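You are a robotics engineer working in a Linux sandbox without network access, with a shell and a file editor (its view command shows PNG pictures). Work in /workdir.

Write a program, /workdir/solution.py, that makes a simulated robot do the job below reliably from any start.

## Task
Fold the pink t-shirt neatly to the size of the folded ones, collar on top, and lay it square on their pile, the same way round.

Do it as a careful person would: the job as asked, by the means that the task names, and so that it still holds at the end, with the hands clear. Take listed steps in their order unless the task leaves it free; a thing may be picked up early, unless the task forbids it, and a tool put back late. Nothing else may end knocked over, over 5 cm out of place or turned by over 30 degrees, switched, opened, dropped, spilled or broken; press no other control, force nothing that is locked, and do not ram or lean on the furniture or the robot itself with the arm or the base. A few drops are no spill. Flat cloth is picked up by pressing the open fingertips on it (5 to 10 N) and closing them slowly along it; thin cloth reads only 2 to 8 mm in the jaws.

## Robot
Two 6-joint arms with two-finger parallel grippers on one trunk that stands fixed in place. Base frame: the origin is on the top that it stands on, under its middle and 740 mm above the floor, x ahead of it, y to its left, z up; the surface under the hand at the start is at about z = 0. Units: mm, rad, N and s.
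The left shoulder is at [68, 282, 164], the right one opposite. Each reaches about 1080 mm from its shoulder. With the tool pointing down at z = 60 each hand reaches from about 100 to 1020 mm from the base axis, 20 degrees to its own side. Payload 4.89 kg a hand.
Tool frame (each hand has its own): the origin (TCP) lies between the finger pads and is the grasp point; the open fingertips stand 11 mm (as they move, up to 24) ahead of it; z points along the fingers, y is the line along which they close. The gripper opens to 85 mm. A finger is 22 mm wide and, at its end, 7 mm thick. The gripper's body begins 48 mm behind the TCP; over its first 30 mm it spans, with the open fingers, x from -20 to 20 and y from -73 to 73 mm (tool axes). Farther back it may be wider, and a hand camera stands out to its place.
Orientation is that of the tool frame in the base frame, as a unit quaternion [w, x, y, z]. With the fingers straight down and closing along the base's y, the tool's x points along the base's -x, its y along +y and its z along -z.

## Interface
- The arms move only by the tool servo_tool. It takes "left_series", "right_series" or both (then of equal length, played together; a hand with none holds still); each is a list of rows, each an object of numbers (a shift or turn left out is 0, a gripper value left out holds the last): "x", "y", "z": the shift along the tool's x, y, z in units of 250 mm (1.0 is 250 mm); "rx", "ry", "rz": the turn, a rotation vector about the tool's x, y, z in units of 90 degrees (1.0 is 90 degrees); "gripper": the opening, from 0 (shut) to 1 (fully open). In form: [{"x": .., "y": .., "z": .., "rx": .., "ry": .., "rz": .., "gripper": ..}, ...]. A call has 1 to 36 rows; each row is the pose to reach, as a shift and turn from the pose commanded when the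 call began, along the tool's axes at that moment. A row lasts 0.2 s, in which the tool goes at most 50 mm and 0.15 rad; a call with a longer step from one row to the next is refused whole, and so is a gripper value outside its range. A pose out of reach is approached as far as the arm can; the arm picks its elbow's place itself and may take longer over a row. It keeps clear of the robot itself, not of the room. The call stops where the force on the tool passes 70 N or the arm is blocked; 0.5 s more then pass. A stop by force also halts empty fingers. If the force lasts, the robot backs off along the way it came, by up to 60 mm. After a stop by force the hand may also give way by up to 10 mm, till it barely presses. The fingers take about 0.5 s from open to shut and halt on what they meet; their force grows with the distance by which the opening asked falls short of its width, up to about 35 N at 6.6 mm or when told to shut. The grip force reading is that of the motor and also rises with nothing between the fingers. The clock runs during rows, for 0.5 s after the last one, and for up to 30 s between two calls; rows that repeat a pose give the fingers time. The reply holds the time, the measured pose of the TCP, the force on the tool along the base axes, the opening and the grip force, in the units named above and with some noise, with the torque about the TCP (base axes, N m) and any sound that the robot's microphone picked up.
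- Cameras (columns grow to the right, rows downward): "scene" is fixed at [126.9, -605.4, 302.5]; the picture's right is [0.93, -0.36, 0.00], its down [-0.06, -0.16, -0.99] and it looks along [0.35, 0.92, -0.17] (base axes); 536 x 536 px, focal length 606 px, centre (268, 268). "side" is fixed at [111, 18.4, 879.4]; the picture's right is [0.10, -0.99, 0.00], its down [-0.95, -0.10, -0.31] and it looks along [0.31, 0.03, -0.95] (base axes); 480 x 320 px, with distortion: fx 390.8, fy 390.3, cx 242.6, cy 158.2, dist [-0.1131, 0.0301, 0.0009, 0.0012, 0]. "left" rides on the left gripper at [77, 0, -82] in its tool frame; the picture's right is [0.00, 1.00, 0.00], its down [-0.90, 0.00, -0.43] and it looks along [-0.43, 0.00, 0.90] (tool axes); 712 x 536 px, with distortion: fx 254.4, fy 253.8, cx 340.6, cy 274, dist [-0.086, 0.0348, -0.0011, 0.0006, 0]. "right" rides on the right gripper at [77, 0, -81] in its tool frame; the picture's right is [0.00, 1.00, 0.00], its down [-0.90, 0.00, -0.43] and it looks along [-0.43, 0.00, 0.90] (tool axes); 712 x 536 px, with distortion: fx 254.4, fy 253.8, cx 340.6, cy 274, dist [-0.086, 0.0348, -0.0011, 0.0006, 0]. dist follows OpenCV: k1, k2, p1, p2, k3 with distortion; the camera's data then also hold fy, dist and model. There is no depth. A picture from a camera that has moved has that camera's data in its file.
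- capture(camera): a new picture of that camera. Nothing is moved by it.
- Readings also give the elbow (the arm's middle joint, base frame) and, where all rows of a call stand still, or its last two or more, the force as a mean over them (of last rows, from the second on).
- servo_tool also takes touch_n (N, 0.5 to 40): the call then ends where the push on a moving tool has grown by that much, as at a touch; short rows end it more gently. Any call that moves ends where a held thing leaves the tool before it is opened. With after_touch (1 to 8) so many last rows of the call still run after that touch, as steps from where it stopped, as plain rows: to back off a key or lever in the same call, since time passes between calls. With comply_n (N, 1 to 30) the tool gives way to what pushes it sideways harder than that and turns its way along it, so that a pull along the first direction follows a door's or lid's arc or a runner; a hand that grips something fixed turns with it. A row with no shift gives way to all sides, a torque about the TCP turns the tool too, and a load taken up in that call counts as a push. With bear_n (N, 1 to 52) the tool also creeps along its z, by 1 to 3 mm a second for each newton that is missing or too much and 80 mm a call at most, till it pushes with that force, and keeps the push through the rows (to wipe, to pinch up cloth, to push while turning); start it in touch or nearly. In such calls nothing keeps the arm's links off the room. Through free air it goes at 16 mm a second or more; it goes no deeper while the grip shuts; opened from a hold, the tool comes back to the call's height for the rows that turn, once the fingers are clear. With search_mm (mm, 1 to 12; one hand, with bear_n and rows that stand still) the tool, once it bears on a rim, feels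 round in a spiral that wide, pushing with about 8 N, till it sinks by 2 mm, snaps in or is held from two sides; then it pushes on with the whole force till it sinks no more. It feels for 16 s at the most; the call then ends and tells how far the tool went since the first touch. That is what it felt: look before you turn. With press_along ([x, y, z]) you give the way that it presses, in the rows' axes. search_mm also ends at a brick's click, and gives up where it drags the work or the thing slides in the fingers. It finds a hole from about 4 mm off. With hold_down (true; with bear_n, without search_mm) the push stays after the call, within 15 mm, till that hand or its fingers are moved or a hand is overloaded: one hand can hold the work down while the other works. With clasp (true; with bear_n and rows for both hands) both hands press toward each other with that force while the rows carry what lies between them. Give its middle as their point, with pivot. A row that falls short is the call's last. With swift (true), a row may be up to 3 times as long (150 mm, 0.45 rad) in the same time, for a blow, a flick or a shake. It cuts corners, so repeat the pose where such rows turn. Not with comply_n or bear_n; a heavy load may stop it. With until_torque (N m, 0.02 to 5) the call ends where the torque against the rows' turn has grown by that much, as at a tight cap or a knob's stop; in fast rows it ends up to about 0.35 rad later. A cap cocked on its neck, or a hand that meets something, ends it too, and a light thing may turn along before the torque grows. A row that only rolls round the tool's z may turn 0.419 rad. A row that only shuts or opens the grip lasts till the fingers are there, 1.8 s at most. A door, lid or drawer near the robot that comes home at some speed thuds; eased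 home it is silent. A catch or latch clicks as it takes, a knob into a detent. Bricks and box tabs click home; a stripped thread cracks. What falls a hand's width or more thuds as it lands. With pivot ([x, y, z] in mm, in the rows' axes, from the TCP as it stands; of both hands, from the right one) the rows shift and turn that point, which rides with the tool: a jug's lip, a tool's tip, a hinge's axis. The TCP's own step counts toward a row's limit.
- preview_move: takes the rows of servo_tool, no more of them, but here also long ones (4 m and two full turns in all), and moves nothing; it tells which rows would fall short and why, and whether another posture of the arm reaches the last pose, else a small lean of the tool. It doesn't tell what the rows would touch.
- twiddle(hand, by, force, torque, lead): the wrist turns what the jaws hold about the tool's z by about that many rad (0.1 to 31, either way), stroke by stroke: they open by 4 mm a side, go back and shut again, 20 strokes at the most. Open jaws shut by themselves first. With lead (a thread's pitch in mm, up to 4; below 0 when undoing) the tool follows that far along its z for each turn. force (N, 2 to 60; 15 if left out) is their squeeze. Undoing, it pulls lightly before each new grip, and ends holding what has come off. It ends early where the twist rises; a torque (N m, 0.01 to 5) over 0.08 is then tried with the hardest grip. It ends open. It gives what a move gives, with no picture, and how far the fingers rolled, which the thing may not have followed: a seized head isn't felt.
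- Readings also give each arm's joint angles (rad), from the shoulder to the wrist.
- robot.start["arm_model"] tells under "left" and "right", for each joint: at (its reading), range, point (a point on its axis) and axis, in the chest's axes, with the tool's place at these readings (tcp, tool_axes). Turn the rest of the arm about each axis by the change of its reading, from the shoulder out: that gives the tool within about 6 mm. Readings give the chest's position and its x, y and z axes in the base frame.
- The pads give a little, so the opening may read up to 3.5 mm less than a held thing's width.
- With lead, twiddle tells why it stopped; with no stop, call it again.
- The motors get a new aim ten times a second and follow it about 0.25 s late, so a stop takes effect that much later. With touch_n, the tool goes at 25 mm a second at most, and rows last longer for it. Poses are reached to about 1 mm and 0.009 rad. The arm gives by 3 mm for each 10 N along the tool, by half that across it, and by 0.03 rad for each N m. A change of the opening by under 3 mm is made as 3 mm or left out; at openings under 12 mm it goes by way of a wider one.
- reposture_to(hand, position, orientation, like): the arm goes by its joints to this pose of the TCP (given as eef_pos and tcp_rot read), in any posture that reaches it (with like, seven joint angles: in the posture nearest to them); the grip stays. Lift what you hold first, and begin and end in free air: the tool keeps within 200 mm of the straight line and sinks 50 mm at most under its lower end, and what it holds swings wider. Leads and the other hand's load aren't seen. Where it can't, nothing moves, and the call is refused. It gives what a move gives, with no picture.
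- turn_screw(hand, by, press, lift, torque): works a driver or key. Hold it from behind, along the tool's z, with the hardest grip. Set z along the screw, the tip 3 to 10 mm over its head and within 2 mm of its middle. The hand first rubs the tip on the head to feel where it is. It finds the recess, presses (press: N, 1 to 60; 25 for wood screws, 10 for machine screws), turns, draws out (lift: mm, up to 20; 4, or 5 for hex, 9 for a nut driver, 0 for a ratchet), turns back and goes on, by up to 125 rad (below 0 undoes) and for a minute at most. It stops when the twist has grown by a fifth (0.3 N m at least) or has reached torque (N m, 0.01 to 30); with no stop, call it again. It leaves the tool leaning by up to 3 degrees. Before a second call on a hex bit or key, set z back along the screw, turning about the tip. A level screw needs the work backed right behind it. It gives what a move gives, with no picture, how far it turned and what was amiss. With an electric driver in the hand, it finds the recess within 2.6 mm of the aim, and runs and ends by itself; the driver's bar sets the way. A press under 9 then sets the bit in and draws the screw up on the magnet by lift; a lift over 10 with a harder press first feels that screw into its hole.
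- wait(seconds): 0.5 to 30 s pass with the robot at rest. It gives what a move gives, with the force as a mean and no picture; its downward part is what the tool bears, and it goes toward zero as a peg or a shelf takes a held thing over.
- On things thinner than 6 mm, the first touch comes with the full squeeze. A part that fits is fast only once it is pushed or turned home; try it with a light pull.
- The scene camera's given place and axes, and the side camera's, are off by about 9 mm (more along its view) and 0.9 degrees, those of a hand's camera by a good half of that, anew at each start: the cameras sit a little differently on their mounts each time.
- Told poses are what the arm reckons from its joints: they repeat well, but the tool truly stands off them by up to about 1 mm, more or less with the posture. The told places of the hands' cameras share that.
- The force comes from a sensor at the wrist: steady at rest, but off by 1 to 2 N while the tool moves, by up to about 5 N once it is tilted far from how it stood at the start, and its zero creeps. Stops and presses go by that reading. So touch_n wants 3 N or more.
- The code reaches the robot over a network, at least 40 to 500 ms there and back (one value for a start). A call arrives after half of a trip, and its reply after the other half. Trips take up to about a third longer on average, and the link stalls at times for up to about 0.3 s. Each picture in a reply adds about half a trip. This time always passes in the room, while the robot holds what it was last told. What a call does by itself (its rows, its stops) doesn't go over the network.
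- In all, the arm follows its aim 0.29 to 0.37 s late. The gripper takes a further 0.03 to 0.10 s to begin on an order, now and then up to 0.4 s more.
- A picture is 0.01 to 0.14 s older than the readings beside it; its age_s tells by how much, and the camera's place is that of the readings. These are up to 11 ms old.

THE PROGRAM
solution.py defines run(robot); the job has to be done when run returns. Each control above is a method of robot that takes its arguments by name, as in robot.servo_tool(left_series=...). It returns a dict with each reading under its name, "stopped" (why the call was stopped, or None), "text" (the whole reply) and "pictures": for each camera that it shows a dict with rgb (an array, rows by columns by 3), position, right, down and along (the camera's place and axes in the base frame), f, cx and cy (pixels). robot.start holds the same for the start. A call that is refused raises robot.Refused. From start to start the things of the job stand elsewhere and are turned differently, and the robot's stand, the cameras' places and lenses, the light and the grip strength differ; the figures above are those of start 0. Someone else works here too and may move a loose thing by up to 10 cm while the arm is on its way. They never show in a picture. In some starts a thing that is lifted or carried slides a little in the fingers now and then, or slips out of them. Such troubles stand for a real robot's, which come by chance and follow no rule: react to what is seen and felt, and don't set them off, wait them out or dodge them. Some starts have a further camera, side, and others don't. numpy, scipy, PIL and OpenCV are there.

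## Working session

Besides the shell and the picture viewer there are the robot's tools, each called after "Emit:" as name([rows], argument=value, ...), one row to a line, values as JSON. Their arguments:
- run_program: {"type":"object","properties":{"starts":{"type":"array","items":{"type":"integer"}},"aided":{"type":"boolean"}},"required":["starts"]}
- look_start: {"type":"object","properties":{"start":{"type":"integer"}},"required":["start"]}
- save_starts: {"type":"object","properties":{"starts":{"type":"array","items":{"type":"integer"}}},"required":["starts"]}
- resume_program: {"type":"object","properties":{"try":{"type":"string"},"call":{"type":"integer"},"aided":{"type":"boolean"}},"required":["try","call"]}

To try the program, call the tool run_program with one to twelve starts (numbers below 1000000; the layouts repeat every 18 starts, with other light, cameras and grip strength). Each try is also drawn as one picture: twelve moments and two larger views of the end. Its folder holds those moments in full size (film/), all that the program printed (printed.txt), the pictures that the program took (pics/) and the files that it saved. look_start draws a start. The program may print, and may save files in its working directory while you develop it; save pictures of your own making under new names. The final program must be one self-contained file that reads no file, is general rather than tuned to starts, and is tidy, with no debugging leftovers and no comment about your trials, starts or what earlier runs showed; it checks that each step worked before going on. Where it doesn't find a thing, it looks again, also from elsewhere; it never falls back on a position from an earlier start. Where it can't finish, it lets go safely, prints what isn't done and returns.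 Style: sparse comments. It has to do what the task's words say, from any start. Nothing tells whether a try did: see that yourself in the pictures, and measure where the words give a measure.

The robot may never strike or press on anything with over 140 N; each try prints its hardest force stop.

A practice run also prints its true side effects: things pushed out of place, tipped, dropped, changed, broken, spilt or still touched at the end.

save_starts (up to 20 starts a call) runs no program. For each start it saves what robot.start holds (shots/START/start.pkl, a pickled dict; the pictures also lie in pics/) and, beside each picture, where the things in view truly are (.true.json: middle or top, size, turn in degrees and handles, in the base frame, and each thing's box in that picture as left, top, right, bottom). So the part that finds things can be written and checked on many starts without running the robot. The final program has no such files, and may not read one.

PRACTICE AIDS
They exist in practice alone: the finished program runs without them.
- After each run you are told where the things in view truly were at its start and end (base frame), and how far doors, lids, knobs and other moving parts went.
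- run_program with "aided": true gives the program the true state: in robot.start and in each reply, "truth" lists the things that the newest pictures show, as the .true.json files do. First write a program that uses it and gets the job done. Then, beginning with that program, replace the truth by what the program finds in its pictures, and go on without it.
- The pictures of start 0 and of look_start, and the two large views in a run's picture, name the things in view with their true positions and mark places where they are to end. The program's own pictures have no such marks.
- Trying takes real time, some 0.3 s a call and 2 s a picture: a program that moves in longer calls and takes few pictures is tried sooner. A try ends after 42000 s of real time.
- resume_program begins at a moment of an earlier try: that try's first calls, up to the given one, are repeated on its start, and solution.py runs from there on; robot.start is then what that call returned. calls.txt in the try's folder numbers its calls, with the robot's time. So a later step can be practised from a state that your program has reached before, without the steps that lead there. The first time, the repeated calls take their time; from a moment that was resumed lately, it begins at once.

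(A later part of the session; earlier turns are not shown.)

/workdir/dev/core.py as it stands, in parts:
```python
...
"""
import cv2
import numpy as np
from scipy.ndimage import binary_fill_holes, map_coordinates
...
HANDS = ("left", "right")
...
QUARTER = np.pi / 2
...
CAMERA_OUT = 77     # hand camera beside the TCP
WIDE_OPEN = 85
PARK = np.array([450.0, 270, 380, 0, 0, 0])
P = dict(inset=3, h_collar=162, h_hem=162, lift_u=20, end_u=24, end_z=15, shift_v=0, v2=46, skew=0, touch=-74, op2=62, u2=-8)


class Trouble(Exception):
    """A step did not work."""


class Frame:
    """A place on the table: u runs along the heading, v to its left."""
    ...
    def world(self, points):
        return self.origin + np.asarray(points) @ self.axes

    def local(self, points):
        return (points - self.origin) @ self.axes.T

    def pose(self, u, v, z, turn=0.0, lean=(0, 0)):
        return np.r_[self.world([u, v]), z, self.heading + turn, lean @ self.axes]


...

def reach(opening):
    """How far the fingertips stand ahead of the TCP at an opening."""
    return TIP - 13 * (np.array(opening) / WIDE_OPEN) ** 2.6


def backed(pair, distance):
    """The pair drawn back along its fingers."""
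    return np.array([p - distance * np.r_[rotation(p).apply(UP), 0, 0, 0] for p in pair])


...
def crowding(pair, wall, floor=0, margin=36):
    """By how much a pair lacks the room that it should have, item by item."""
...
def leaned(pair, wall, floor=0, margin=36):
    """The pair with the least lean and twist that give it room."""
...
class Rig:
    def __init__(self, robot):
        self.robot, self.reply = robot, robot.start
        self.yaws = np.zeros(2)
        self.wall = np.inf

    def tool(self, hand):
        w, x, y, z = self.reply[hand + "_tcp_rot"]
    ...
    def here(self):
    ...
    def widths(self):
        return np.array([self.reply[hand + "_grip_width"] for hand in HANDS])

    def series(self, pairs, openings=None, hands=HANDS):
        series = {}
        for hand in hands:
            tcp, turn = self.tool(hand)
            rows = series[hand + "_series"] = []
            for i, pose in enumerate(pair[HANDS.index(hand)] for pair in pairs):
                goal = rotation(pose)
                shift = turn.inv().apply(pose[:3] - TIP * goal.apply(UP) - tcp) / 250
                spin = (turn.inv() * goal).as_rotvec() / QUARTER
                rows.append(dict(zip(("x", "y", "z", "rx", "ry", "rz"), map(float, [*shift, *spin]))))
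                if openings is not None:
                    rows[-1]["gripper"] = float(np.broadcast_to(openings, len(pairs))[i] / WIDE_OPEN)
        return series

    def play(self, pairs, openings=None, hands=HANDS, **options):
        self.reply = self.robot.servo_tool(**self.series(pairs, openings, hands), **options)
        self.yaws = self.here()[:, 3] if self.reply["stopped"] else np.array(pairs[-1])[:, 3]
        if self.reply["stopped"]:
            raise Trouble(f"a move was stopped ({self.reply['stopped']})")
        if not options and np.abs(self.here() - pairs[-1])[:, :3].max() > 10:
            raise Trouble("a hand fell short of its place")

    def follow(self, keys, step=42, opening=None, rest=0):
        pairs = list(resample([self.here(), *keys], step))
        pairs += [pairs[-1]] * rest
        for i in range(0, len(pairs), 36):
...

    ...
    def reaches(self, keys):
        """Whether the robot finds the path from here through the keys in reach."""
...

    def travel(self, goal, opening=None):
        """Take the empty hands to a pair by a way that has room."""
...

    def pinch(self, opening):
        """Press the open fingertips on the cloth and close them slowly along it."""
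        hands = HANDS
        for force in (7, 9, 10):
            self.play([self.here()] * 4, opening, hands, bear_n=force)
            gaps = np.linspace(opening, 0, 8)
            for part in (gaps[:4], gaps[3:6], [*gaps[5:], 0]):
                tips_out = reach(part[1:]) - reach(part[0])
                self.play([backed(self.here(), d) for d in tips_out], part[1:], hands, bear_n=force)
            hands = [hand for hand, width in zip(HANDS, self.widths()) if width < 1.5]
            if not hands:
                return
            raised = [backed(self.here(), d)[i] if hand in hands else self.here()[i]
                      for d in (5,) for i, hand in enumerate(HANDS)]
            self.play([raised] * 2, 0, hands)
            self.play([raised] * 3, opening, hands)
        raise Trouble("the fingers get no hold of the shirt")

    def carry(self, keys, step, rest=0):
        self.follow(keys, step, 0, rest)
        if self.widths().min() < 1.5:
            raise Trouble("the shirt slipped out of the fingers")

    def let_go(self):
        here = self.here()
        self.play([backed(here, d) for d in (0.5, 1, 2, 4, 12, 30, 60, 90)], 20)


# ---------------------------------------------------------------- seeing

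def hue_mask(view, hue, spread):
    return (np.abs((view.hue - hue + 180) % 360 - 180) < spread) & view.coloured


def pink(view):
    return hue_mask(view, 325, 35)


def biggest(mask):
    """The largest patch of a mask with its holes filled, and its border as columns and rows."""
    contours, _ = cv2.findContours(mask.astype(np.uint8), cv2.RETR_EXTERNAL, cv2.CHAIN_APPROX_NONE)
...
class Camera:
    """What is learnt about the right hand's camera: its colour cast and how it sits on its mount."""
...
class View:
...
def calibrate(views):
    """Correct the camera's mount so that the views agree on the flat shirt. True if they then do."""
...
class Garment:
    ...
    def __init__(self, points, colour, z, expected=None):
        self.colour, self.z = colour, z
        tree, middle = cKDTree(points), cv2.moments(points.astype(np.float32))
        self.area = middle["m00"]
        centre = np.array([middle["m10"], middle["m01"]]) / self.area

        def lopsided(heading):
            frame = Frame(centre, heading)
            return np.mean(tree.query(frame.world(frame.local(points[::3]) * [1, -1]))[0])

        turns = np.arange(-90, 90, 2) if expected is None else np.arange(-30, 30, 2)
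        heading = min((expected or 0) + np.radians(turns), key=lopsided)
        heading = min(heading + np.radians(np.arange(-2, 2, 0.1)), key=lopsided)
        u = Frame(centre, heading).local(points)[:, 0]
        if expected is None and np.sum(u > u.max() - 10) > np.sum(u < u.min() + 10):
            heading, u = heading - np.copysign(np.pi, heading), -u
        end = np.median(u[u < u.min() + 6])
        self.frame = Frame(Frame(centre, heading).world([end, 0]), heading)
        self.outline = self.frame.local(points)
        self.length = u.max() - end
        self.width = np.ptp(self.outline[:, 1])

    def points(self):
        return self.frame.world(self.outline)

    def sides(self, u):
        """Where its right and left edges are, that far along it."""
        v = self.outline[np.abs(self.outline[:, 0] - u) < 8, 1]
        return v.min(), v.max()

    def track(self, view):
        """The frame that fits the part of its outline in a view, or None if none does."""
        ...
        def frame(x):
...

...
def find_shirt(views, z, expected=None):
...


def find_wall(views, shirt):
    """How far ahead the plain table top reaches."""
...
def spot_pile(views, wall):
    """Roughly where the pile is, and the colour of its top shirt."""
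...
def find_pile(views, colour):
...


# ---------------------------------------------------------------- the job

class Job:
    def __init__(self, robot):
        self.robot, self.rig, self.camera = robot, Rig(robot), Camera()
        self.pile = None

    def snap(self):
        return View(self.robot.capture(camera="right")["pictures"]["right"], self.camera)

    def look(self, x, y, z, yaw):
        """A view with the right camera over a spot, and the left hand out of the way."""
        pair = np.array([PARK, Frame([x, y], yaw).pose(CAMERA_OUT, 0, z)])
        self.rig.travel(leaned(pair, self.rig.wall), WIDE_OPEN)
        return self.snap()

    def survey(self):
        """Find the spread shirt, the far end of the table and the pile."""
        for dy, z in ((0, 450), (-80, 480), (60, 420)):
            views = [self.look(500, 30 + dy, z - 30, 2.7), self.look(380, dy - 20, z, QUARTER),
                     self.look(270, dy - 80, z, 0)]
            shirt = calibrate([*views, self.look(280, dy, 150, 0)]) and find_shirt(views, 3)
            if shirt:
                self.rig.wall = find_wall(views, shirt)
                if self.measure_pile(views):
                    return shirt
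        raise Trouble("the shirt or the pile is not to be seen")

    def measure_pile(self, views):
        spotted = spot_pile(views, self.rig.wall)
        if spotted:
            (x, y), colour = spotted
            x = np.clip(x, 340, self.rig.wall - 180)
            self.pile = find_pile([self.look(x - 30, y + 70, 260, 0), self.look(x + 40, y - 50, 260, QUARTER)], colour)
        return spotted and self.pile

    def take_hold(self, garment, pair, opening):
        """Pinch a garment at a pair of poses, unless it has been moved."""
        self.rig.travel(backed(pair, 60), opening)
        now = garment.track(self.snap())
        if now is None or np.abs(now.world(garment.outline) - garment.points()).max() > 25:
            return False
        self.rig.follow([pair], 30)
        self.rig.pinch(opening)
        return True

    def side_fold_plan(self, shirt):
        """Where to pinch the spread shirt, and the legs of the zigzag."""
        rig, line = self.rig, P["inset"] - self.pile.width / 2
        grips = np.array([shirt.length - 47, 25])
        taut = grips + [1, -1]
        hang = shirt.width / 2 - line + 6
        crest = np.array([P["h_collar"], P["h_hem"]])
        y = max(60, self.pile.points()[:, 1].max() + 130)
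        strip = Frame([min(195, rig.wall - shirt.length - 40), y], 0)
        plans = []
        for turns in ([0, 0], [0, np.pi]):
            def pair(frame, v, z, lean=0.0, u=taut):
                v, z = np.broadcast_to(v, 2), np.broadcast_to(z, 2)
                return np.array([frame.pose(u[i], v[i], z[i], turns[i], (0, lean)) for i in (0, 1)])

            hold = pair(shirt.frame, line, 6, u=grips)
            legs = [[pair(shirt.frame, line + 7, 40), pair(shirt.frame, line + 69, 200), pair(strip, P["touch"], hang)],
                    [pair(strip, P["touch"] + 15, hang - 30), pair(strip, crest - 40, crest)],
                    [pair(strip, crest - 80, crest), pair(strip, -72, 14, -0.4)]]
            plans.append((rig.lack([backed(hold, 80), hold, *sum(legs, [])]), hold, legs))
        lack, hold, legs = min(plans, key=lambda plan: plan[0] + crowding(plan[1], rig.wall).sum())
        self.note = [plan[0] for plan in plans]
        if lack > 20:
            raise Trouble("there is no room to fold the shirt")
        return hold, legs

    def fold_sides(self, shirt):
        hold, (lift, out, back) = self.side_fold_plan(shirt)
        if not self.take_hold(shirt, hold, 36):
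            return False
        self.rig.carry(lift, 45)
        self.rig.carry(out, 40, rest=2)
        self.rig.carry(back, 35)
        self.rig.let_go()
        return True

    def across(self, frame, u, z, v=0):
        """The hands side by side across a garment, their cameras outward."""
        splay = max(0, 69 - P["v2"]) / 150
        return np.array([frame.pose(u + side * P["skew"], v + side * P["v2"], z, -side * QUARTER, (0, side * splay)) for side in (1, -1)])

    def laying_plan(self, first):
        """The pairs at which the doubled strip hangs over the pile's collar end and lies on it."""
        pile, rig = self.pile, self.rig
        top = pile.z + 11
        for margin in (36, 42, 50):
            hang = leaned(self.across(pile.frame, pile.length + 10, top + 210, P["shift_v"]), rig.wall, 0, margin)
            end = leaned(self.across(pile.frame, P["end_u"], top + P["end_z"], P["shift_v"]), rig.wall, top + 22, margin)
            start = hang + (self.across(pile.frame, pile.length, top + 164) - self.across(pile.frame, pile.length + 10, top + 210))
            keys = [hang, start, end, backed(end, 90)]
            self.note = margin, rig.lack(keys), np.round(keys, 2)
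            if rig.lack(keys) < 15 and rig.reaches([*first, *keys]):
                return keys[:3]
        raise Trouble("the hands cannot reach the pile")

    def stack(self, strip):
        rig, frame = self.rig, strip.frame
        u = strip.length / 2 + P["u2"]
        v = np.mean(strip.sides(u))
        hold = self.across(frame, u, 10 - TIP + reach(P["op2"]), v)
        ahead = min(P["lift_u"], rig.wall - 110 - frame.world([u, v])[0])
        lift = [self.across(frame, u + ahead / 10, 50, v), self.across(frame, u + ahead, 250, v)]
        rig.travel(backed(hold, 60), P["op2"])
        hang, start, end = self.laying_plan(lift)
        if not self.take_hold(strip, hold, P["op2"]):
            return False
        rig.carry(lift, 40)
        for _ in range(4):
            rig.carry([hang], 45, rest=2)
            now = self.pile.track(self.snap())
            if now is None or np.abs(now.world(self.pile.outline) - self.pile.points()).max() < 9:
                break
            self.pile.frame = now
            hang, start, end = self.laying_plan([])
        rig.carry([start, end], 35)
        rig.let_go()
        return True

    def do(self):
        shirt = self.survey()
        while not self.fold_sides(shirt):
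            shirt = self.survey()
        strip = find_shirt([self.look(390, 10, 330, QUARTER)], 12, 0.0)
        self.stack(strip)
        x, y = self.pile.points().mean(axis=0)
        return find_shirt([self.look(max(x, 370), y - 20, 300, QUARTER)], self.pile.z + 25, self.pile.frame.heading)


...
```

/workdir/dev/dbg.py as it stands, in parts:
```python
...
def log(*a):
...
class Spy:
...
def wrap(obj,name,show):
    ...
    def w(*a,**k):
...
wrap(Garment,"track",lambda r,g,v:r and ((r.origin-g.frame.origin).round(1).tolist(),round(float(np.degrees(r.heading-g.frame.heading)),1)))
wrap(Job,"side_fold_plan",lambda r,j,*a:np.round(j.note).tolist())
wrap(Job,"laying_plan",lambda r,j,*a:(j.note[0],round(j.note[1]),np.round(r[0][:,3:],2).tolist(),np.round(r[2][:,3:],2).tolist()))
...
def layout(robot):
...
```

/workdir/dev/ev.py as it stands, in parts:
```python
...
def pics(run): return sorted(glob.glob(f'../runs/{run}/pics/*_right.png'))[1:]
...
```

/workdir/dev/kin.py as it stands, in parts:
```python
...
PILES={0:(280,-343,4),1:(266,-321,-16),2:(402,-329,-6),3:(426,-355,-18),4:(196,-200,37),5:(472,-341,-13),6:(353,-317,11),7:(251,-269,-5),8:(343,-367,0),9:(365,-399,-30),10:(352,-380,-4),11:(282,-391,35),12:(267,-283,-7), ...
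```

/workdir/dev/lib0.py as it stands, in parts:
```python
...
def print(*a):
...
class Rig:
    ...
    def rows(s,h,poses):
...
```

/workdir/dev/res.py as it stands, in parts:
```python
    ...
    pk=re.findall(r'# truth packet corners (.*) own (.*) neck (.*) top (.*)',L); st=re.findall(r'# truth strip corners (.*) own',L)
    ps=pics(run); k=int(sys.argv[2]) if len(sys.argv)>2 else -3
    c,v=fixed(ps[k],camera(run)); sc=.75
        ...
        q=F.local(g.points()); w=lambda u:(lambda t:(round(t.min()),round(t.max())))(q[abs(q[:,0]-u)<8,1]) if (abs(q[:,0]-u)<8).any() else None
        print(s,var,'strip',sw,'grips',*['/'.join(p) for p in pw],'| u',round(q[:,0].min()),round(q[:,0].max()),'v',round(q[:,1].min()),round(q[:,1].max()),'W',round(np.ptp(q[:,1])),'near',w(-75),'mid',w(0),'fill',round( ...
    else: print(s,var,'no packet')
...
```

```bash
cd /workdir/dev; python - <<'E'
s=open('res.py').read()
s=s.replace("    ps=pics(run); k=","    if len(pics(run))<8: continue\n    ps=pics(run); k=")
s=s.replace("""pw=re.findall(r'servo_tool 8 \\d+ .*\\], ([\\d.]+), \\d+\\) .*\\], ([\\d.]+), \\d+\\)',L)""","""pw=re.findall(r'servo_tool \\d+ \\d+ t .*\\], ([\\d.]+), \\d+\\) .*\\], ([\\d.]+), \\d+\\)\\n\\d+ servo_tool \\d+  t',L)""")
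s=s.replace("'fill',round(g.area/np.prod(np.ptp(q,axis=0)),3),","")
open('res.py','w').write(s)
E
python res.py 011 -2; grep -h "servo_tool 8  t" -A1 ../runs/011_start*/log.txt | grep -v "^--" | awk '{printf "%s/%s ", $3,$7} NR%4==0{print ""}'
```

```text
20 A strip [166, 172, 162] grips 5.0/4.3 7.9/7.6 | u -97 97 v -95 92 W 187 near (-89, 77) mid (-91, 84) neck [186, -3] top 80.0 cv [-86, 84, 100, -86]
21 D strip [169, 163, 162] grips 5.3/5.9 5.9/7.3 | u -97 96 v -94 88 W 182 near (-79, 84) mid (-91, 88) neck [183, 2] top 74.0 cv [-77, 85, 86, -82]
22 A strip [169, 169, 162] grips 5.3/4.9 7.2/7.6 | u -98 115 v -105 80 W 185 near (-87, 80) mid (-97, 74) neck [188, -7] top 80.0 cv [-78, 83, -93, 69]
26 A strip [169, 167, 165] grips 4.3/4.3 7.6/7.6 | u -116 80 v -100 92 W 192 near (-83, 90) mid (-98, 88) neck [161, -9] top 71.0 cv [-73, 96, -92, 86]
27 A strip [168, 176, 168] grips 5.7/5.7 8.9/7.3 | u -99 97 v -97 88 W 185 near (-87, 81) mid (-95, 87) neck [184, -9] top 75.0 cv [-80, 86, 87, -100]
31 B strip [164, 177, 167] grips 5.2/4.4 8.8/8.8 | u -99 106 v -104 89 W 193 near (-90, 84) mid (-97, 86) neck [190, -4] top 77.0 cv [-88, 87, -102, 89]
34 B strip [167, 168, 165] grips 4.5/4.8 7.7/7.7 | u -98 93 v -91 84 W 175 near (-83, 80) mid (-90, 81) neck [173, 0] top 85.0 cv [-80, 84, -84, 79]
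8/37 20/10 8/87 24/12 
8/36 20/10 8/79 25/13 
8/4 right/ 8/42 20/11 
8/77 26/13 8/36 20/10 
8/78 25/59 8/39 20/10 
8/64 26/12 8/49 20/10 
8/69 24/13 8/42 20/10 
8/85 25/18 
```

View /workdir/view/a.png

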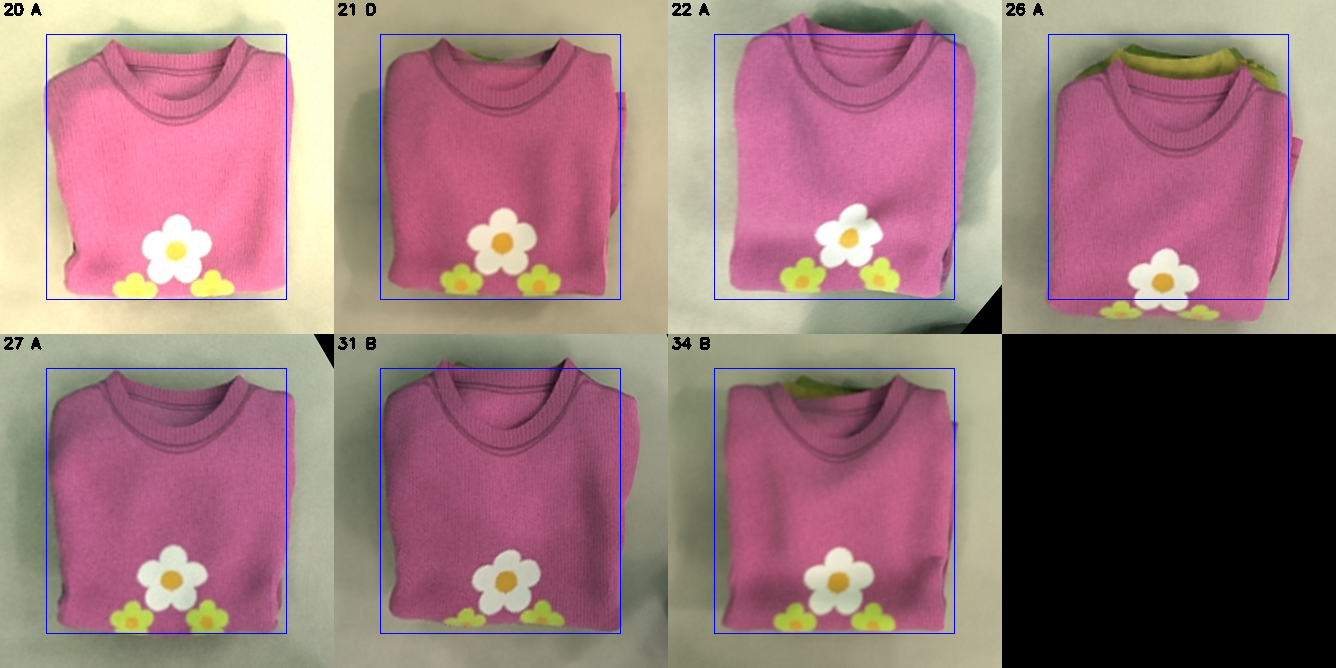

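View /workdir/runs/011_start26/film.png

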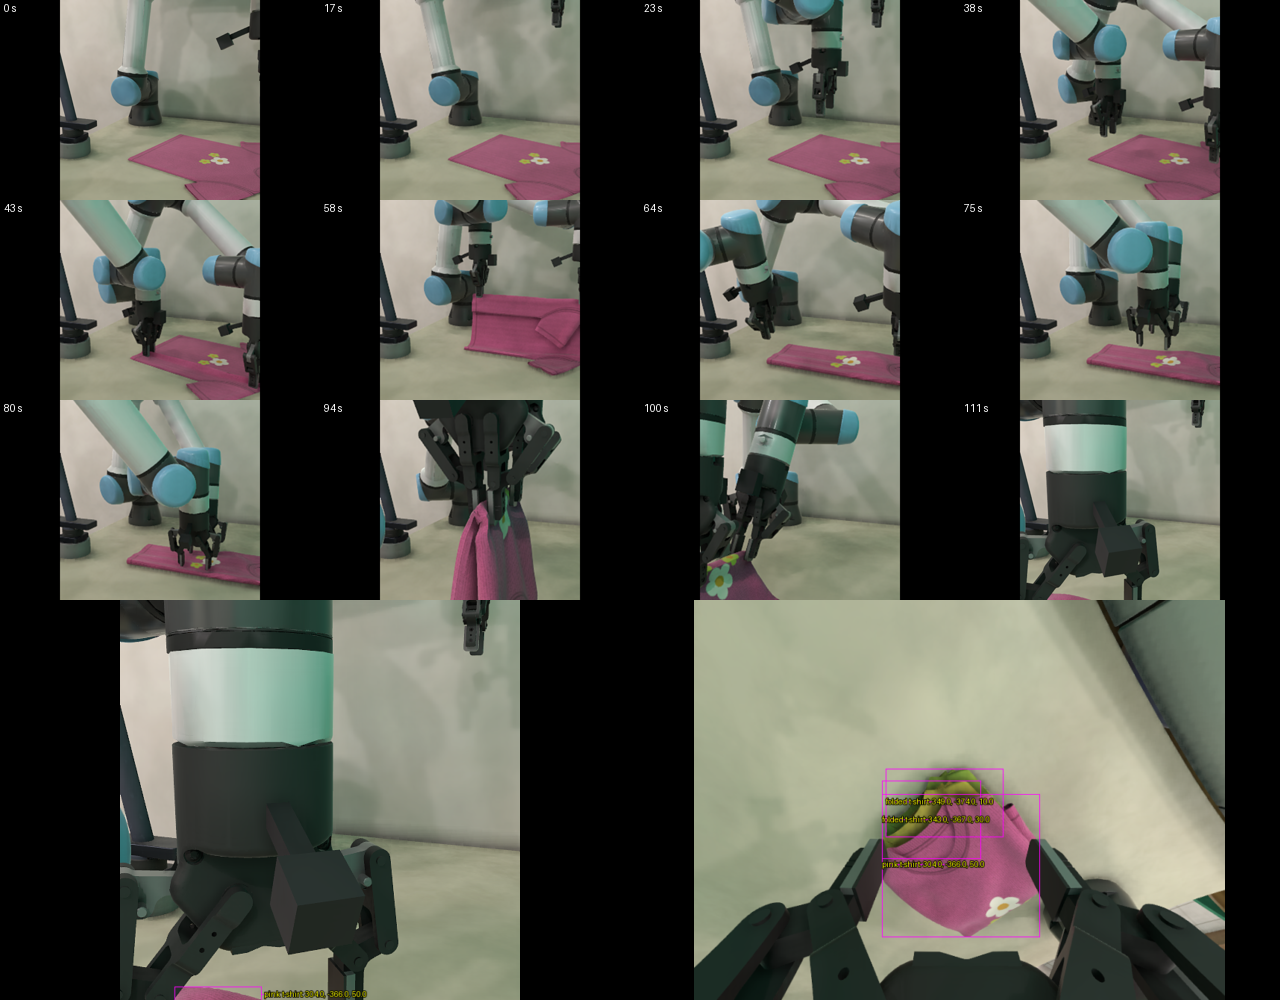

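```bash
cd /workdir/dev; cp core.py core_011.py; python - <<'E'
s=open('core.py').read()
def rep(a,b):
    global s
    assert s.count(a)==1,(s.count(a),a)
    s=s.replace(a,b)
rep(s[s.index("P = dict("):s.index("\n\n\nclass Trouble")],'''EMPTY = 1.5         # shut fingers read less than this without cloth
TOLERANCE = 25      # between the folded shirt and the pile
FLAP = 46           # from the strip's middle to that of a side turned under it''')
rep('''        self.wall = np.inf
''','''        self.wall = np.inf
        self.trail = []
''')
rep('''            rows = series[hand + "_series"] = []
''','''            rows = series[hand + "_series"] = []
            spin = np.zeros(3)
''')
rep('''                spin = (turn.inv() * goal).as_rotvec() / QUARTER
                rows.append(dict(zip(("x", "y", "z", "rx", "ry", "rz"), map(float, [*shift, *spin]))))
''','''                last, spin = spin, (turn.inv() * goal).as_rotvec()
                if np.linalg.norm(spin - last) > np.pi:     # past half a turn
                    spin *= 1 - 2 * np.pi / np.linalg.norm(spin)
                values = map(float, [*shift, *spin / QUARTER])
                rows.append(dict(zip(("x", "y", "z", "rx", "ry", "rz"), values)))
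''')
a=s.index("    def pinch(self, opening):"); b=s.index("# ---------------------------------------------------------------- seeing")
s=s[:a]+'''    def pinch(self, opening):
        """Press the open fingertips on the cloth and close them slowly along it."""
        hands, gaps = HANDS, np.linspace(opening, 0, 8)
        for force in (7, 9, 10):
            self.play([self.here()] * 4, opening, hands, bear_n=force)
            for part in (gaps[:4], gaps[3:6], gaps[5:]):
                growth = tips_ahead(part[1:]) - tips_ahead(part[0])
                self.play([backed(self.here(), d) for d in growth], part[1:], hands, bear_n=force)
            empty = self.widths() < EMPTY
            if not empty.any():
                return
            hands = [hand for hand, missed in zip(HANDS, empty) if missed]
            raised = np.where(empty[:, None], backed(self.here(), 8), self.here())
            self.play([raised] * 5, [0, 0, opening, opening, opening], hands)
        raise Trouble("the fingers get no hold of the shirt")

    def carry(self, keys, step, rest=0):
        self.trail.append(self.here())
        self.follow(keys, step, 0, rest)
        if self.widths().min() < EMPTY:
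            raise Trouble("the shirt slipped out of the fingers")

    def lay(self, keys, opening):
        """The last leg of a carry, which is finished even if a hand loses the cloth."""
        try:
            self.carry(keys, 35)
        except Trouble:
            if self.widths().min() >= EMPTY:
                raise
            self.follow(keys[-1:], 35, 0)
        self.let_go(opening)

    def let_go(self, opening):
        """Open the fingers a little, and further as they rise off the cloth."""
        rises = np.array([0.5, 1.5, 4, 9, 18, 32, 60, 90])
        gaps = np.interp(rises, [1, 30], [20, opening])
        self.play([backed(self.here(), d) for d in rises], gaps)
        self.trail = []

    def put_back(self):
        """Take whatever is still held back the way it came, and let go."""
        if self.trail:
            self.follow(self.trail[::-1], 35)
        if self.here()[:, 2].min() < 50:
            self.let_go(60)


'''+s[b:]
rep("def reach(opening):","def tips_ahead(opening):")
rep('''        self.width = np.ptp(self.outline[:, 1])
''','''        self.width = np.ptp(self.outline[:, 1])
        self.fill = self.area / (self.length * self.width)
''')
rep('''    def sides(self, u):''','''    def middle(self):
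        return self.frame.world([self.length / 2, 0])

    def shift_to(self, frame):
        return np.linalg.norm(frame.world(self.outline) - self.points(), axis=1).max()

    def sides(self, u):''')
a=s.index("class Job:")
s=s[:a]+'''class Job:
    def __init__(self, robot):
        self.robot, self.rig, self.camera = robot, Rig(robot), Camera()
        self.spread = self.pile = None

    def snap(self):
        return View(self.robot.capture(camera="right")["pictures"]["right"], self.camera)

    def look(self, x, y, z, yaw):
        """A view with the right camera over a spot, and the left hand out of the way."""
        pair = np.array([PARK, Frame([x, y], yaw).pose(CAMERA_OUT, 0, z)])
        self.rig.travel(leaned(pair, self.rig.wall), WIDE_OPEN)
        return self.snap()

    def survey(self):
        """Find the spread shirt, the far end of the table and the pile."""
        for dy, z in ((0, 450), (-80, 480), (40, 420)):
            views = [self.look(500, 30 + dy, z - 30, 2.7), self.look(380, dy - 20, z, QUARTER),
                     self.look(270, dy - 80, z, 0)]
            self.spread = calibrate([*views, self.look(280, dy, 150, 0)]) and find_shirt(views, 3)
            if self.spread:
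                self.rig.wall = find_wall(views, self.spread)
                self.pile = self.measure_pile(views)
                if self.pile:
                    return
        raise Trouble("the shirt or the pile is not to be seen")

    def measure_pile(self, views):
        spotted = spot_pile(views, self.rig.wall)
        if not spotted:
            return None
        (x, y), colour = spotted
        x = np.clip(x, 340, self.rig.wall - 180)
        close = [self.look(x - 30, y + 70, 260, 0), self.look(x + 40, y - 50, 260, QUARTER)]
        return find_pile(close, colour)

    def find_again(self, middle, heading, z):
        """The shirt near where it should lie, from as many sides as it takes."""
        x, y = np.clip(middle - [0, 45], [370, -450], [self.rig.wall - 180, 10])
        views = []
        for spot in ((x, y, 320, QUARTER), (x - 90, y - 40, 430, 0), (x + 60, y, 420, 2.7),
                     (x, y - 100, 460, QUARTER)):
            views.append(self.look(*spot))
            shirt = find_shirt(views, z, heading)
            if shirt:
                return shirt
        raise Trouble("the shirt is not to be seen")

    def take_hold(self, shirt, pair, opening, doubt):
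        """Pinch the shirt at a pair of poses, after a last look whether it is still there."""
        self.rig.travel(backed(pair, 60), opening)
        if doubt:
            now = shirt.track(self.snap())
            if now is None or shirt.shift_to(now) > 12:
                raise Trouble("the shirt seems to have been moved")
        self.rig.follow([pair], 30)
        self.rig.pinch(opening)

    def strip_frame(self):
        """Where the shirt is to lie with its sides turned under."""
        x = min(195, self.rig.wall - self.spread.length - 40)
        return Frame([x, max(60, self.pile.points()[:, 1].max() + 130)], 0)

    def side_fold_plan(self, shirt):
        """Where to pinch the right fold line, and the legs of the zigzag."""
        rig, strip = self.rig, self.strip_frame()
        half = self.pile.width / 2 - 3
        hang = self.spread.width / 2 + half + 6
        sleeve_end = 2 * half - self.spread.width / 2 - 7
        crest = 2 * half - 6
        grips = np.array([self.spread.length - 47, 25])
        if shirt.width > 0.9 * self.spread.width:
            line = np.full(2, -half)
        else:
            grips[0] = shirt.length - 40
            line = np.array([shirt.sides(u)[0] + 12 for u in grips])
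        plans = []
        for turns in ([0, 0], [0, np.pi]):
            def pair(frame, v, z, lean=0.0, slack=-1):
                u, v = grips + [-slack, slack], np.broadcast_to(v, 2)
                return np.array([frame.pose(u[i], v[i], z, turns[i], (0, lean)) for i in (0, 1)])

            hold = pair(shirt.frame, line, shirt.z + 3, slack=0)
            legs = [[pair(shirt.frame, line + 7, 40)],
                    [pair(shirt.frame, line + 69, 200), pair(strip, sleeve_end, hang)],
                    [pair(strip, sleeve_end + 15, hang - 30), pair(strip, half + 38, crest)],
                    [pair(strip, half - 2, crest), pair(strip, 12 - half, 14, -0.4)]]
            plans.append((rig.lack([backed(hold, 80), hold, *sum(legs, [])]), hold, legs))
        lack, hold, legs = min(plans, key=lambda plan: plan[0] + crowding(plan[1], rig.wall).sum())
        if lack > 20:
            raise Trouble("there is no room to fold the shirt")
        return hold, legs

    def fold_sides(self, shirt, doubt):
        hold, (test, lift, out, back) = self.side_fold_plan(shirt)
        self.take_hold(shirt, hold, 36, doubt)
        self.rig.carry(test, 25)
        self.rig.carry(lift, 45)
        self.rig.carry(out, 40, rest=2)
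        self.rig.lay(back, 30)

    def laying_plan(self, drop, first=()):
        """The pairs at which the doubled strip hangs over the pile, touches it and lies on it."""
        pile, rig = self.pile, self.rig
        top = pile.z + 11
        over = across(pile.frame, pile.length + 10, 3, top + drop + 18)
        touching = across(pile.frame, pile.length, 3, top + drop - 28)
        lying = across(pile.frame, 24, 3, top + 15)
        for margin in (36, 42, 50):
            hang = leaned(over, rig.wall, 0, margin)
            keys = [hang, hang + touching - over, leaned(lying, rig.wall, top + 22, margin)]
            away = backed(keys[-1], 90)
            if rig.lack([*keys, away]) < 15 and rig.reaches([*first, *keys, away]):
                return keys
        raise Trouble("the hands cannot reach the pile")

    def pile_has_moved(self, hang):
        """Look at the pile past the hanging shirt, and note where it is now."""
        now = self.pile.track(self.snap())
        if now is None:
            self.rig.carry([leaned(hang + [20, 0, 90, 0, 0, 0], self.rig.wall)], 35, rest=2)
            now = self.pile.track(self.snap())
            self.rig.carry([hang], 35, rest=2)
        if now is None or self.pile.shift_to(now) < 9:
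            return False
        self.pile.frame = now
        return True

    def stack(self, strip, doubt):
        rig, drop, opening = self.rig, strip.length / 2, 58
        u = drop - 4
        v = np.mean(strip.sides(u))
        hold = across(strip.frame, u, v, strip.z - 7)
        test, lift = across(strip.frame, u + 2, v, 45), across(strip.frame, u + 20, v, drop + 58)
        rig.travel(backed(hold, 60), opening)
        hang, *down = self.laying_plan(drop, [lift])
        self.take_hold(strip, hold, opening, doubt)
        rig.carry([test], 25)
        rig.carry([lift], 40)
        for _ in range(4):
            rig.carry([hang], 45, rest=2)
            if not self.pile_has_moved(hang):
                return rig.lay(down, 60)
            hang, *down = self.laying_plan(drop)
        raise Trouble("the pile keeps moving")

    def inspect(self):
        pile = self.pile
        packet = self.find_again(pile.middle(), pile.frame.heading, pile.z + 32)
        outline = pile.frame.local(packet.points())
        low, high = (end(outline, axis=0) - end(pile.outline, axis=0) for end in (np.min, np.max))
        edges, size = np.abs([low, high]).max(), np.abs(high - low).max()
        report = f"edges within {edges:.0f} mm and size within {size:.0f} mm of the pile's"
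        if max(edges, size) > TOLERANCE:
            raise Trouble(f"the shirt does not lie neatly on the pile: {report}")
        print("Done:", report)

    def do(self):
        self.survey()
        shirt, doubt = self.spread, True
        for _ in range(7):
            if abs(shirt.length - self.spread.length) > 40:
                raise Trouble("the shirt lies crumpled")
            try:
                if shirt.width < self.pile.width + 15:
                    self.stack(shirt, doubt)
                    break
                self.fold_sides(shirt, doubt)
                strip = self.strip_frame()
                shirt, doubt = self.find_again(strip.world([shirt.length / 2, 0]), 0.0, 12), True
            except Trouble as trouble:
                print("Looking again:", trouble)
                self.rig.put_back()
                last, shirt = shirt, self.find_again(shirt.middle(), shirt.frame.heading, shirt.z)
                doubt = last.shift_to(shirt.frame) > 6
        else:
            raise Trouble("the shirt could not be folded and stacked")
        self.inspect()


def run(robot):
    job = Job(robot)
    try:
        job.do()
    except (Trouble, robot.Refused) as trouble:
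        print("Not done:", trouble)
        with suppress(Trouble, robot.Refused):
            job.rig.put_back()
'''
rep('''# ---------------------------------------------------------------- the job

''','''# ---------------------------------------------------------------- the job

def across(frame, u, v, z):
    """The hands side by side across a strip, leaning apart, their cameras outward."""
    return np.array([frame.pose(u, v + side * FLAP, z, -side * QUARTER, (0, side * 0.155))
                     for side in (1, -1)])


''')
rep("import cv2\n","from contextlib import suppress\n\nimport cv2\n")
rep('''        self.fill = self.area / (self.length * self.width)
''','')
open('core.py','w').write(s)
E
grep -n "reach(" core.py; python -c "import core"; wc -l core.py; cat t7.py | head -30; cat x1.py
```

```text
717 core.py
from core import *
names=["hands"]+[h+n for h in "LR" for n in("beyond","self","other","trunk","floor","wall","lwall")]
def why(keys,wall):
    ps=resample(keys,30,False); c=np.array([crowding(p,wall) for p in ps])
    return {n:(round(c[:,i].max()),np.round(ps[c[:,i].argmax()][:,:3]).astype(int).tolist()) for i,n in enumerate(names) if c[:,i].max()>1}
if __name__=="__main__":
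  for o,a,wall in (([76,0],9.3,632),([118.5,155.7],-16.3,634)):
    f=Frame(o,np.radians(a)); S=Frame([195,60],0)
    for t in (0,np.pi):
        pr=lambda F,v,z,l=0:np.array([F.pose(350,v,z,0,(0,l)),F.pose(24,v,z,t,(0,l))])
        print(o,t,why([pr(f,-80,86),pr(f,-80,6),pr(f,-11,200),pr(S,-70,325),pr(S,122,162),pr(S,-72,14,-.4)],wall))
  f=Frame([120.4,-258],np.radians(36.6))
  end=np.array([f.pose(21,72,53,-QUARTER),f.pose(21,-72,53,QUARTER)]); end[:,4:]=[[.05,.3],[-.11,.26]]
  here=backed(end,90); goal=np.array([PARK,Frame([370,-221],QUARTER).pose(77,0,300)])
  print(why([here,goal],734)); print(why([here,[goal[0],here[1]],goal],734))
def dev(robot):
    j=Job(robot); shirt=j.survey()
    hold,legs=j.side_fold_plan(shirt)
    j.rig.travel(backed(hold,80),36)
    log("sidefold reach",j.rig.reaches([hold,*sum(legs,[]),backed(legs[-1][-1],90)]))
    j.rig.follow([backed(hold,6)],35); shirt.track(j.snap()); j.rig.follow([backed(hold,80)])
    f=Frame([195,60],0); j.rig.travel(j.across(f,290,250),5)
    hang,start,end=j.laying_plan([])
    j.rig.follow([hang],45,rest=2); j.pile.track(j.snap())
    j.rig.follow([start,end],35); j.rig.let_go()
    x,y=j.pile.points().mean(axis=0); j.look(max(x,370),y-20,300,QUARTER)
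```

```bash
cd /workdir/dev; python - <<'E'
s=open('core.py').read()
def rep(a,b):
    global s
    assert s.count(a)==1,(s.count(a),a)
    s=s.replace(a,b)
rep('''        if self.trail:
            self.follow(self.trail[::-1], 35)
        if self.here()[:, 2].min() < 50:
''','''        if self.trail:
            with suppress(Trouble):
                self.follow(self.trail[::-1], 35)
        if self.trail or self.here()[:, 2].min() < 50:
''')
rep('''            line = np.full(2, -half)
        else:
            grips[0] = shirt.length - 40
            line = np.array([shirt.sides(u)[0] + 12 for u in grips])
''','''            line, height = np.full(2, -half), 6
        else:       # folded before, but too wide
            grips[0] = shirt.length - 40
            line, height = np.array([shirt.sides(u)[0] + 12 for u in grips]), 16
''')
rep("hold = pair(shirt.frame, line, shirt.z + 3, slack=0)","hold = pair(shirt.frame, line, height, slack=0)")
rep("hold = across(strip.frame, u, v, strip.z - 7)","hold = across(strip.frame, u, v, 5)")
open('core.py','w').write(s)
d=open('dbg.py').read()
d=d[:d.index('wrap(Job,"side_fold_plan"')]+'''wrap(Job,"laying_plan",lambda r,j,*a:(np.round(r[0][:,3:],2).tolist(),np.round(r[2][:,3:],2).tolist()))
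_run=run
def run(robot):
    try: dev(Spy(robot))
    except Exception: log(_tb.format_exc()); print(_tb.format_exc()[-150:])
'''+[l for l in open('kin.py') if l.startswith("PILES=")][0]+'''def layout(j): return min(PILES,key=lambda k:np.hypot(*(j.pile.middle()-PILES[k][:2]))+abs(np.degrees(j.pile.frame.heading)-PILES[k][2]))
def tell(robot,frame,tag):
    for t in getattr(robot,"truth",None) or []:
        if t["name"].startswith("pink"):
            f=lambda c:np.round(frame.local(np.array(c)[...,:2])).astype(int).tolist()
            log("# truth",tag,"corners",f(t["corners"]),"own",f(t["own_corners"]),"neck",f(t["neck"]),"top",t["top_z"])
def extra_looks(j,robot):
    x,y=j.pile.middle()
    tell(robot,j.pile.frame,"packet")
    F=j.pile.frame; a=np.clip(F.heading,-0.3,0.3)
    for z in (190,25): j.rig.travel(np.array([PARK,Frame([max(x,330),y],a).pose(0,150,z,-QUARTER,(0,0.55))]),85)
    j.snap()
def hooks(robot,after_survey):
    sv,st,ins=Job.survey,Job.stack,Job.inspect
    def survey(j): sv(j); after_survey(j,layout(j))
    def stack(j,strip,doubt): tell(robot,strip.frame,"strip"); return st(j,strip,doubt)
    def inspect(j):
        try: ins(j)
        finally:
            with suppress(Trouble): extra_looks(j,robot)
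    Job.survey,Job.stack,Job.inspect=survey,stack,inspect
'''
open('dbg.py','w').write(d)
E
cat > x4.py <<'E'

def dev(robot):
    def after(j,k):
        name={1:"wide",5:"wide",7:"slip",17:"moved"}.get(k,"n"); log("# variant",k,name)
        if name=="wide":
            plan=j.side_fold_plan
            def once(shirt):
                j.side_fold_plan=plan; hold,legs=plan(shirt)
                for p in (legs[1][1],legs[2][0],legs[2][1],legs[3][0]): p[:,1]+=60
                return hold,legs
            j.side_fold_plan=once
        if name=="slip":
            carry=j.rig.carry; n=[0]
            def slipping(keys,step,rest=0):
                n[0]+=1; carry(keys,step,rest)
                if n[0] in (1,6):
                    h=j.rig.here(); j.rig.play([h]*3,40,["left"]); j.rig.play([backed(h,25)]*3,[40,40,0],["left"]); j.rig.play([h]*2,0,["left"])
                    raise Trouble(f"test slip {j.rig.widths()}")
            j.rig.carry=slipping
        if name=="moved":
            j.spread.frame=Frame(j.spread.frame.origin+[40,-50],j.spread.frame.heading+.15)
            j.pile.frame=Frame(j.pile.frame.origin+[50,65],j.pile.frame.heading-.2)
    hooks(robot,after); _run(robot)
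E
cat core.py dbg.py x4.py > ../solution.py; cat > t13.py <<'E'
from core import *
from kin import PILES
import time
class R: start={}
worst=0
for k,(x,y,a) in PILES.items():
    wall=631 if k in(9,13) else 682 if k==16 else 731
    out=[]
    for mid in ([x,y],[388,60],[420,140]):
        X,Y=np.clip(np.array(mid)-[0,45],[370,-450],[wall-180,10])
        for sp in ((X,Y,320,QUARTER),(X-90,Y-40,430,0),(X+60,Y,420,2.7),(X,Y-100,460,QUARTER)):
            p=np.array([PARK,Frame(sp[:2],sp[3]).pose(77,0,sp[2])]); q=leaned(p,wall)
            out.append(f"{crowding(q,wall).max():.0f}/{np.abs(q-p).max():.1f}")
    print(k,*out)
E
python t13.py
```

```text
0 0/0.0 0/0.0 0/0.0 0/0.0 0/0.0 0/0.0 0/0.0 0/0.0 0/0.0 0/0.0 0/0.0 0/0.0
1 0/0.0 0/0.0 0/0.0 0/0.0 0/0.0 0/0.0 0/0.0 0/0.0 0/0.0 0/0.0 0/0.0 0/0.0
2 0/0.0 0/0.0 0/0.0 0/0.0 0/0.0 0/0.0 0/0.0 0/0.0 0/0.0 0/0.0 0/0.0 0/0.0
3 0/0.0 0/0.0 0/0.0 0/0.0 0/0.0 0/0.0 0/0.0 0/0.0 0/0.0 0/0.0 0/0.0 0/0.0
4 0/0.0 0/0.0 0/0.0 0/0.0 0/0.0 0/0.0 0/0.0 0/0.0 0/0.0 0/0.0 0/0.0 0/0.0
5 0/0.0 0/0.0 0/0.0 0/0.0 0/0.0 0/0.0 0/0.0 0/0.0 0/0.0 0/0.0 0/0.0 0/0.0
6 0/0.0 0/0.0 0/0.0 0/0.0 0/0.0 0/0.0 0/0.0 0/0.0 0/0.0 0/0.0 0/0.0 0/0.0
7 0/0.0 0/0.0 0/0.0 0/0.0 0/0.0 0/0.0 0/0.0 0/0.0 0/0.0 0/0.0 0/0.0 0/0.0
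8 0/0.0 0/0.0 0/0.1 0/0.0 0/0.0 0/0.0 0/0.0 0/0.0 0/0.0 0/0.0 0/0.0 0/0.0
9 0/0.0 0/0.0 0/0.2 0/0.0 0/0.0 0/0.0 0/0.0 0/0.0 0/0.0 0/0.0 0/0.0 0/0.0
10 0/0.0 0/0.0 0/0.1 0/0.0 0/0.0 0/0.0 0/0.0 0/0.0 0/0.0 0/0.0 0/0.0 0/0.0
11 0/0.0 0/0.0 0/0.2 0/0.0 0/0.0 0/0.0 0/0.0 0/0.0 0/0.0 0/0.0 0/0.0 0/0.0
12 0/0.0 0/0.0 0/0.0 0/0.0 0/0.0 0/0.0 0/0.0 0/0.0 0/0.0 0/0.0 0/0.0 0/0.0
13 0/0.0 0/0.0 0/0.0 0/0.0 0/0.0 0/0.0 0/0.0 0/0.0 0/0.0 0/0.0 0/0.0 0/0.0
14 0/0.0 0/0.0 0/0.0 0/0.0 0/0.0 0/0.0 0/0.0 0/0.0 0/0.0 0/0.0 0/0.0 0/0.0
15 0/0.0 0/0.0 0/0.2 0/0.0 0/0.0 0/0.0 0/0.0 0/0.0 0/0.0 0/0.0 0/0.0 0/0.0
16 0/0.0 0/0.0 0/0.1 0/0.0 0/0.0 0/0.0 0/0.0 0/0.0 0/0.0 0/0.0 0/0.0 0/0.0
17 0/0.0 0/0.0 0/0.2 0/0.0 0/0.0 0/0.0 0/0.0 0/0.0 0/0.0 0/0.0 0/0.0 0/0.0
```

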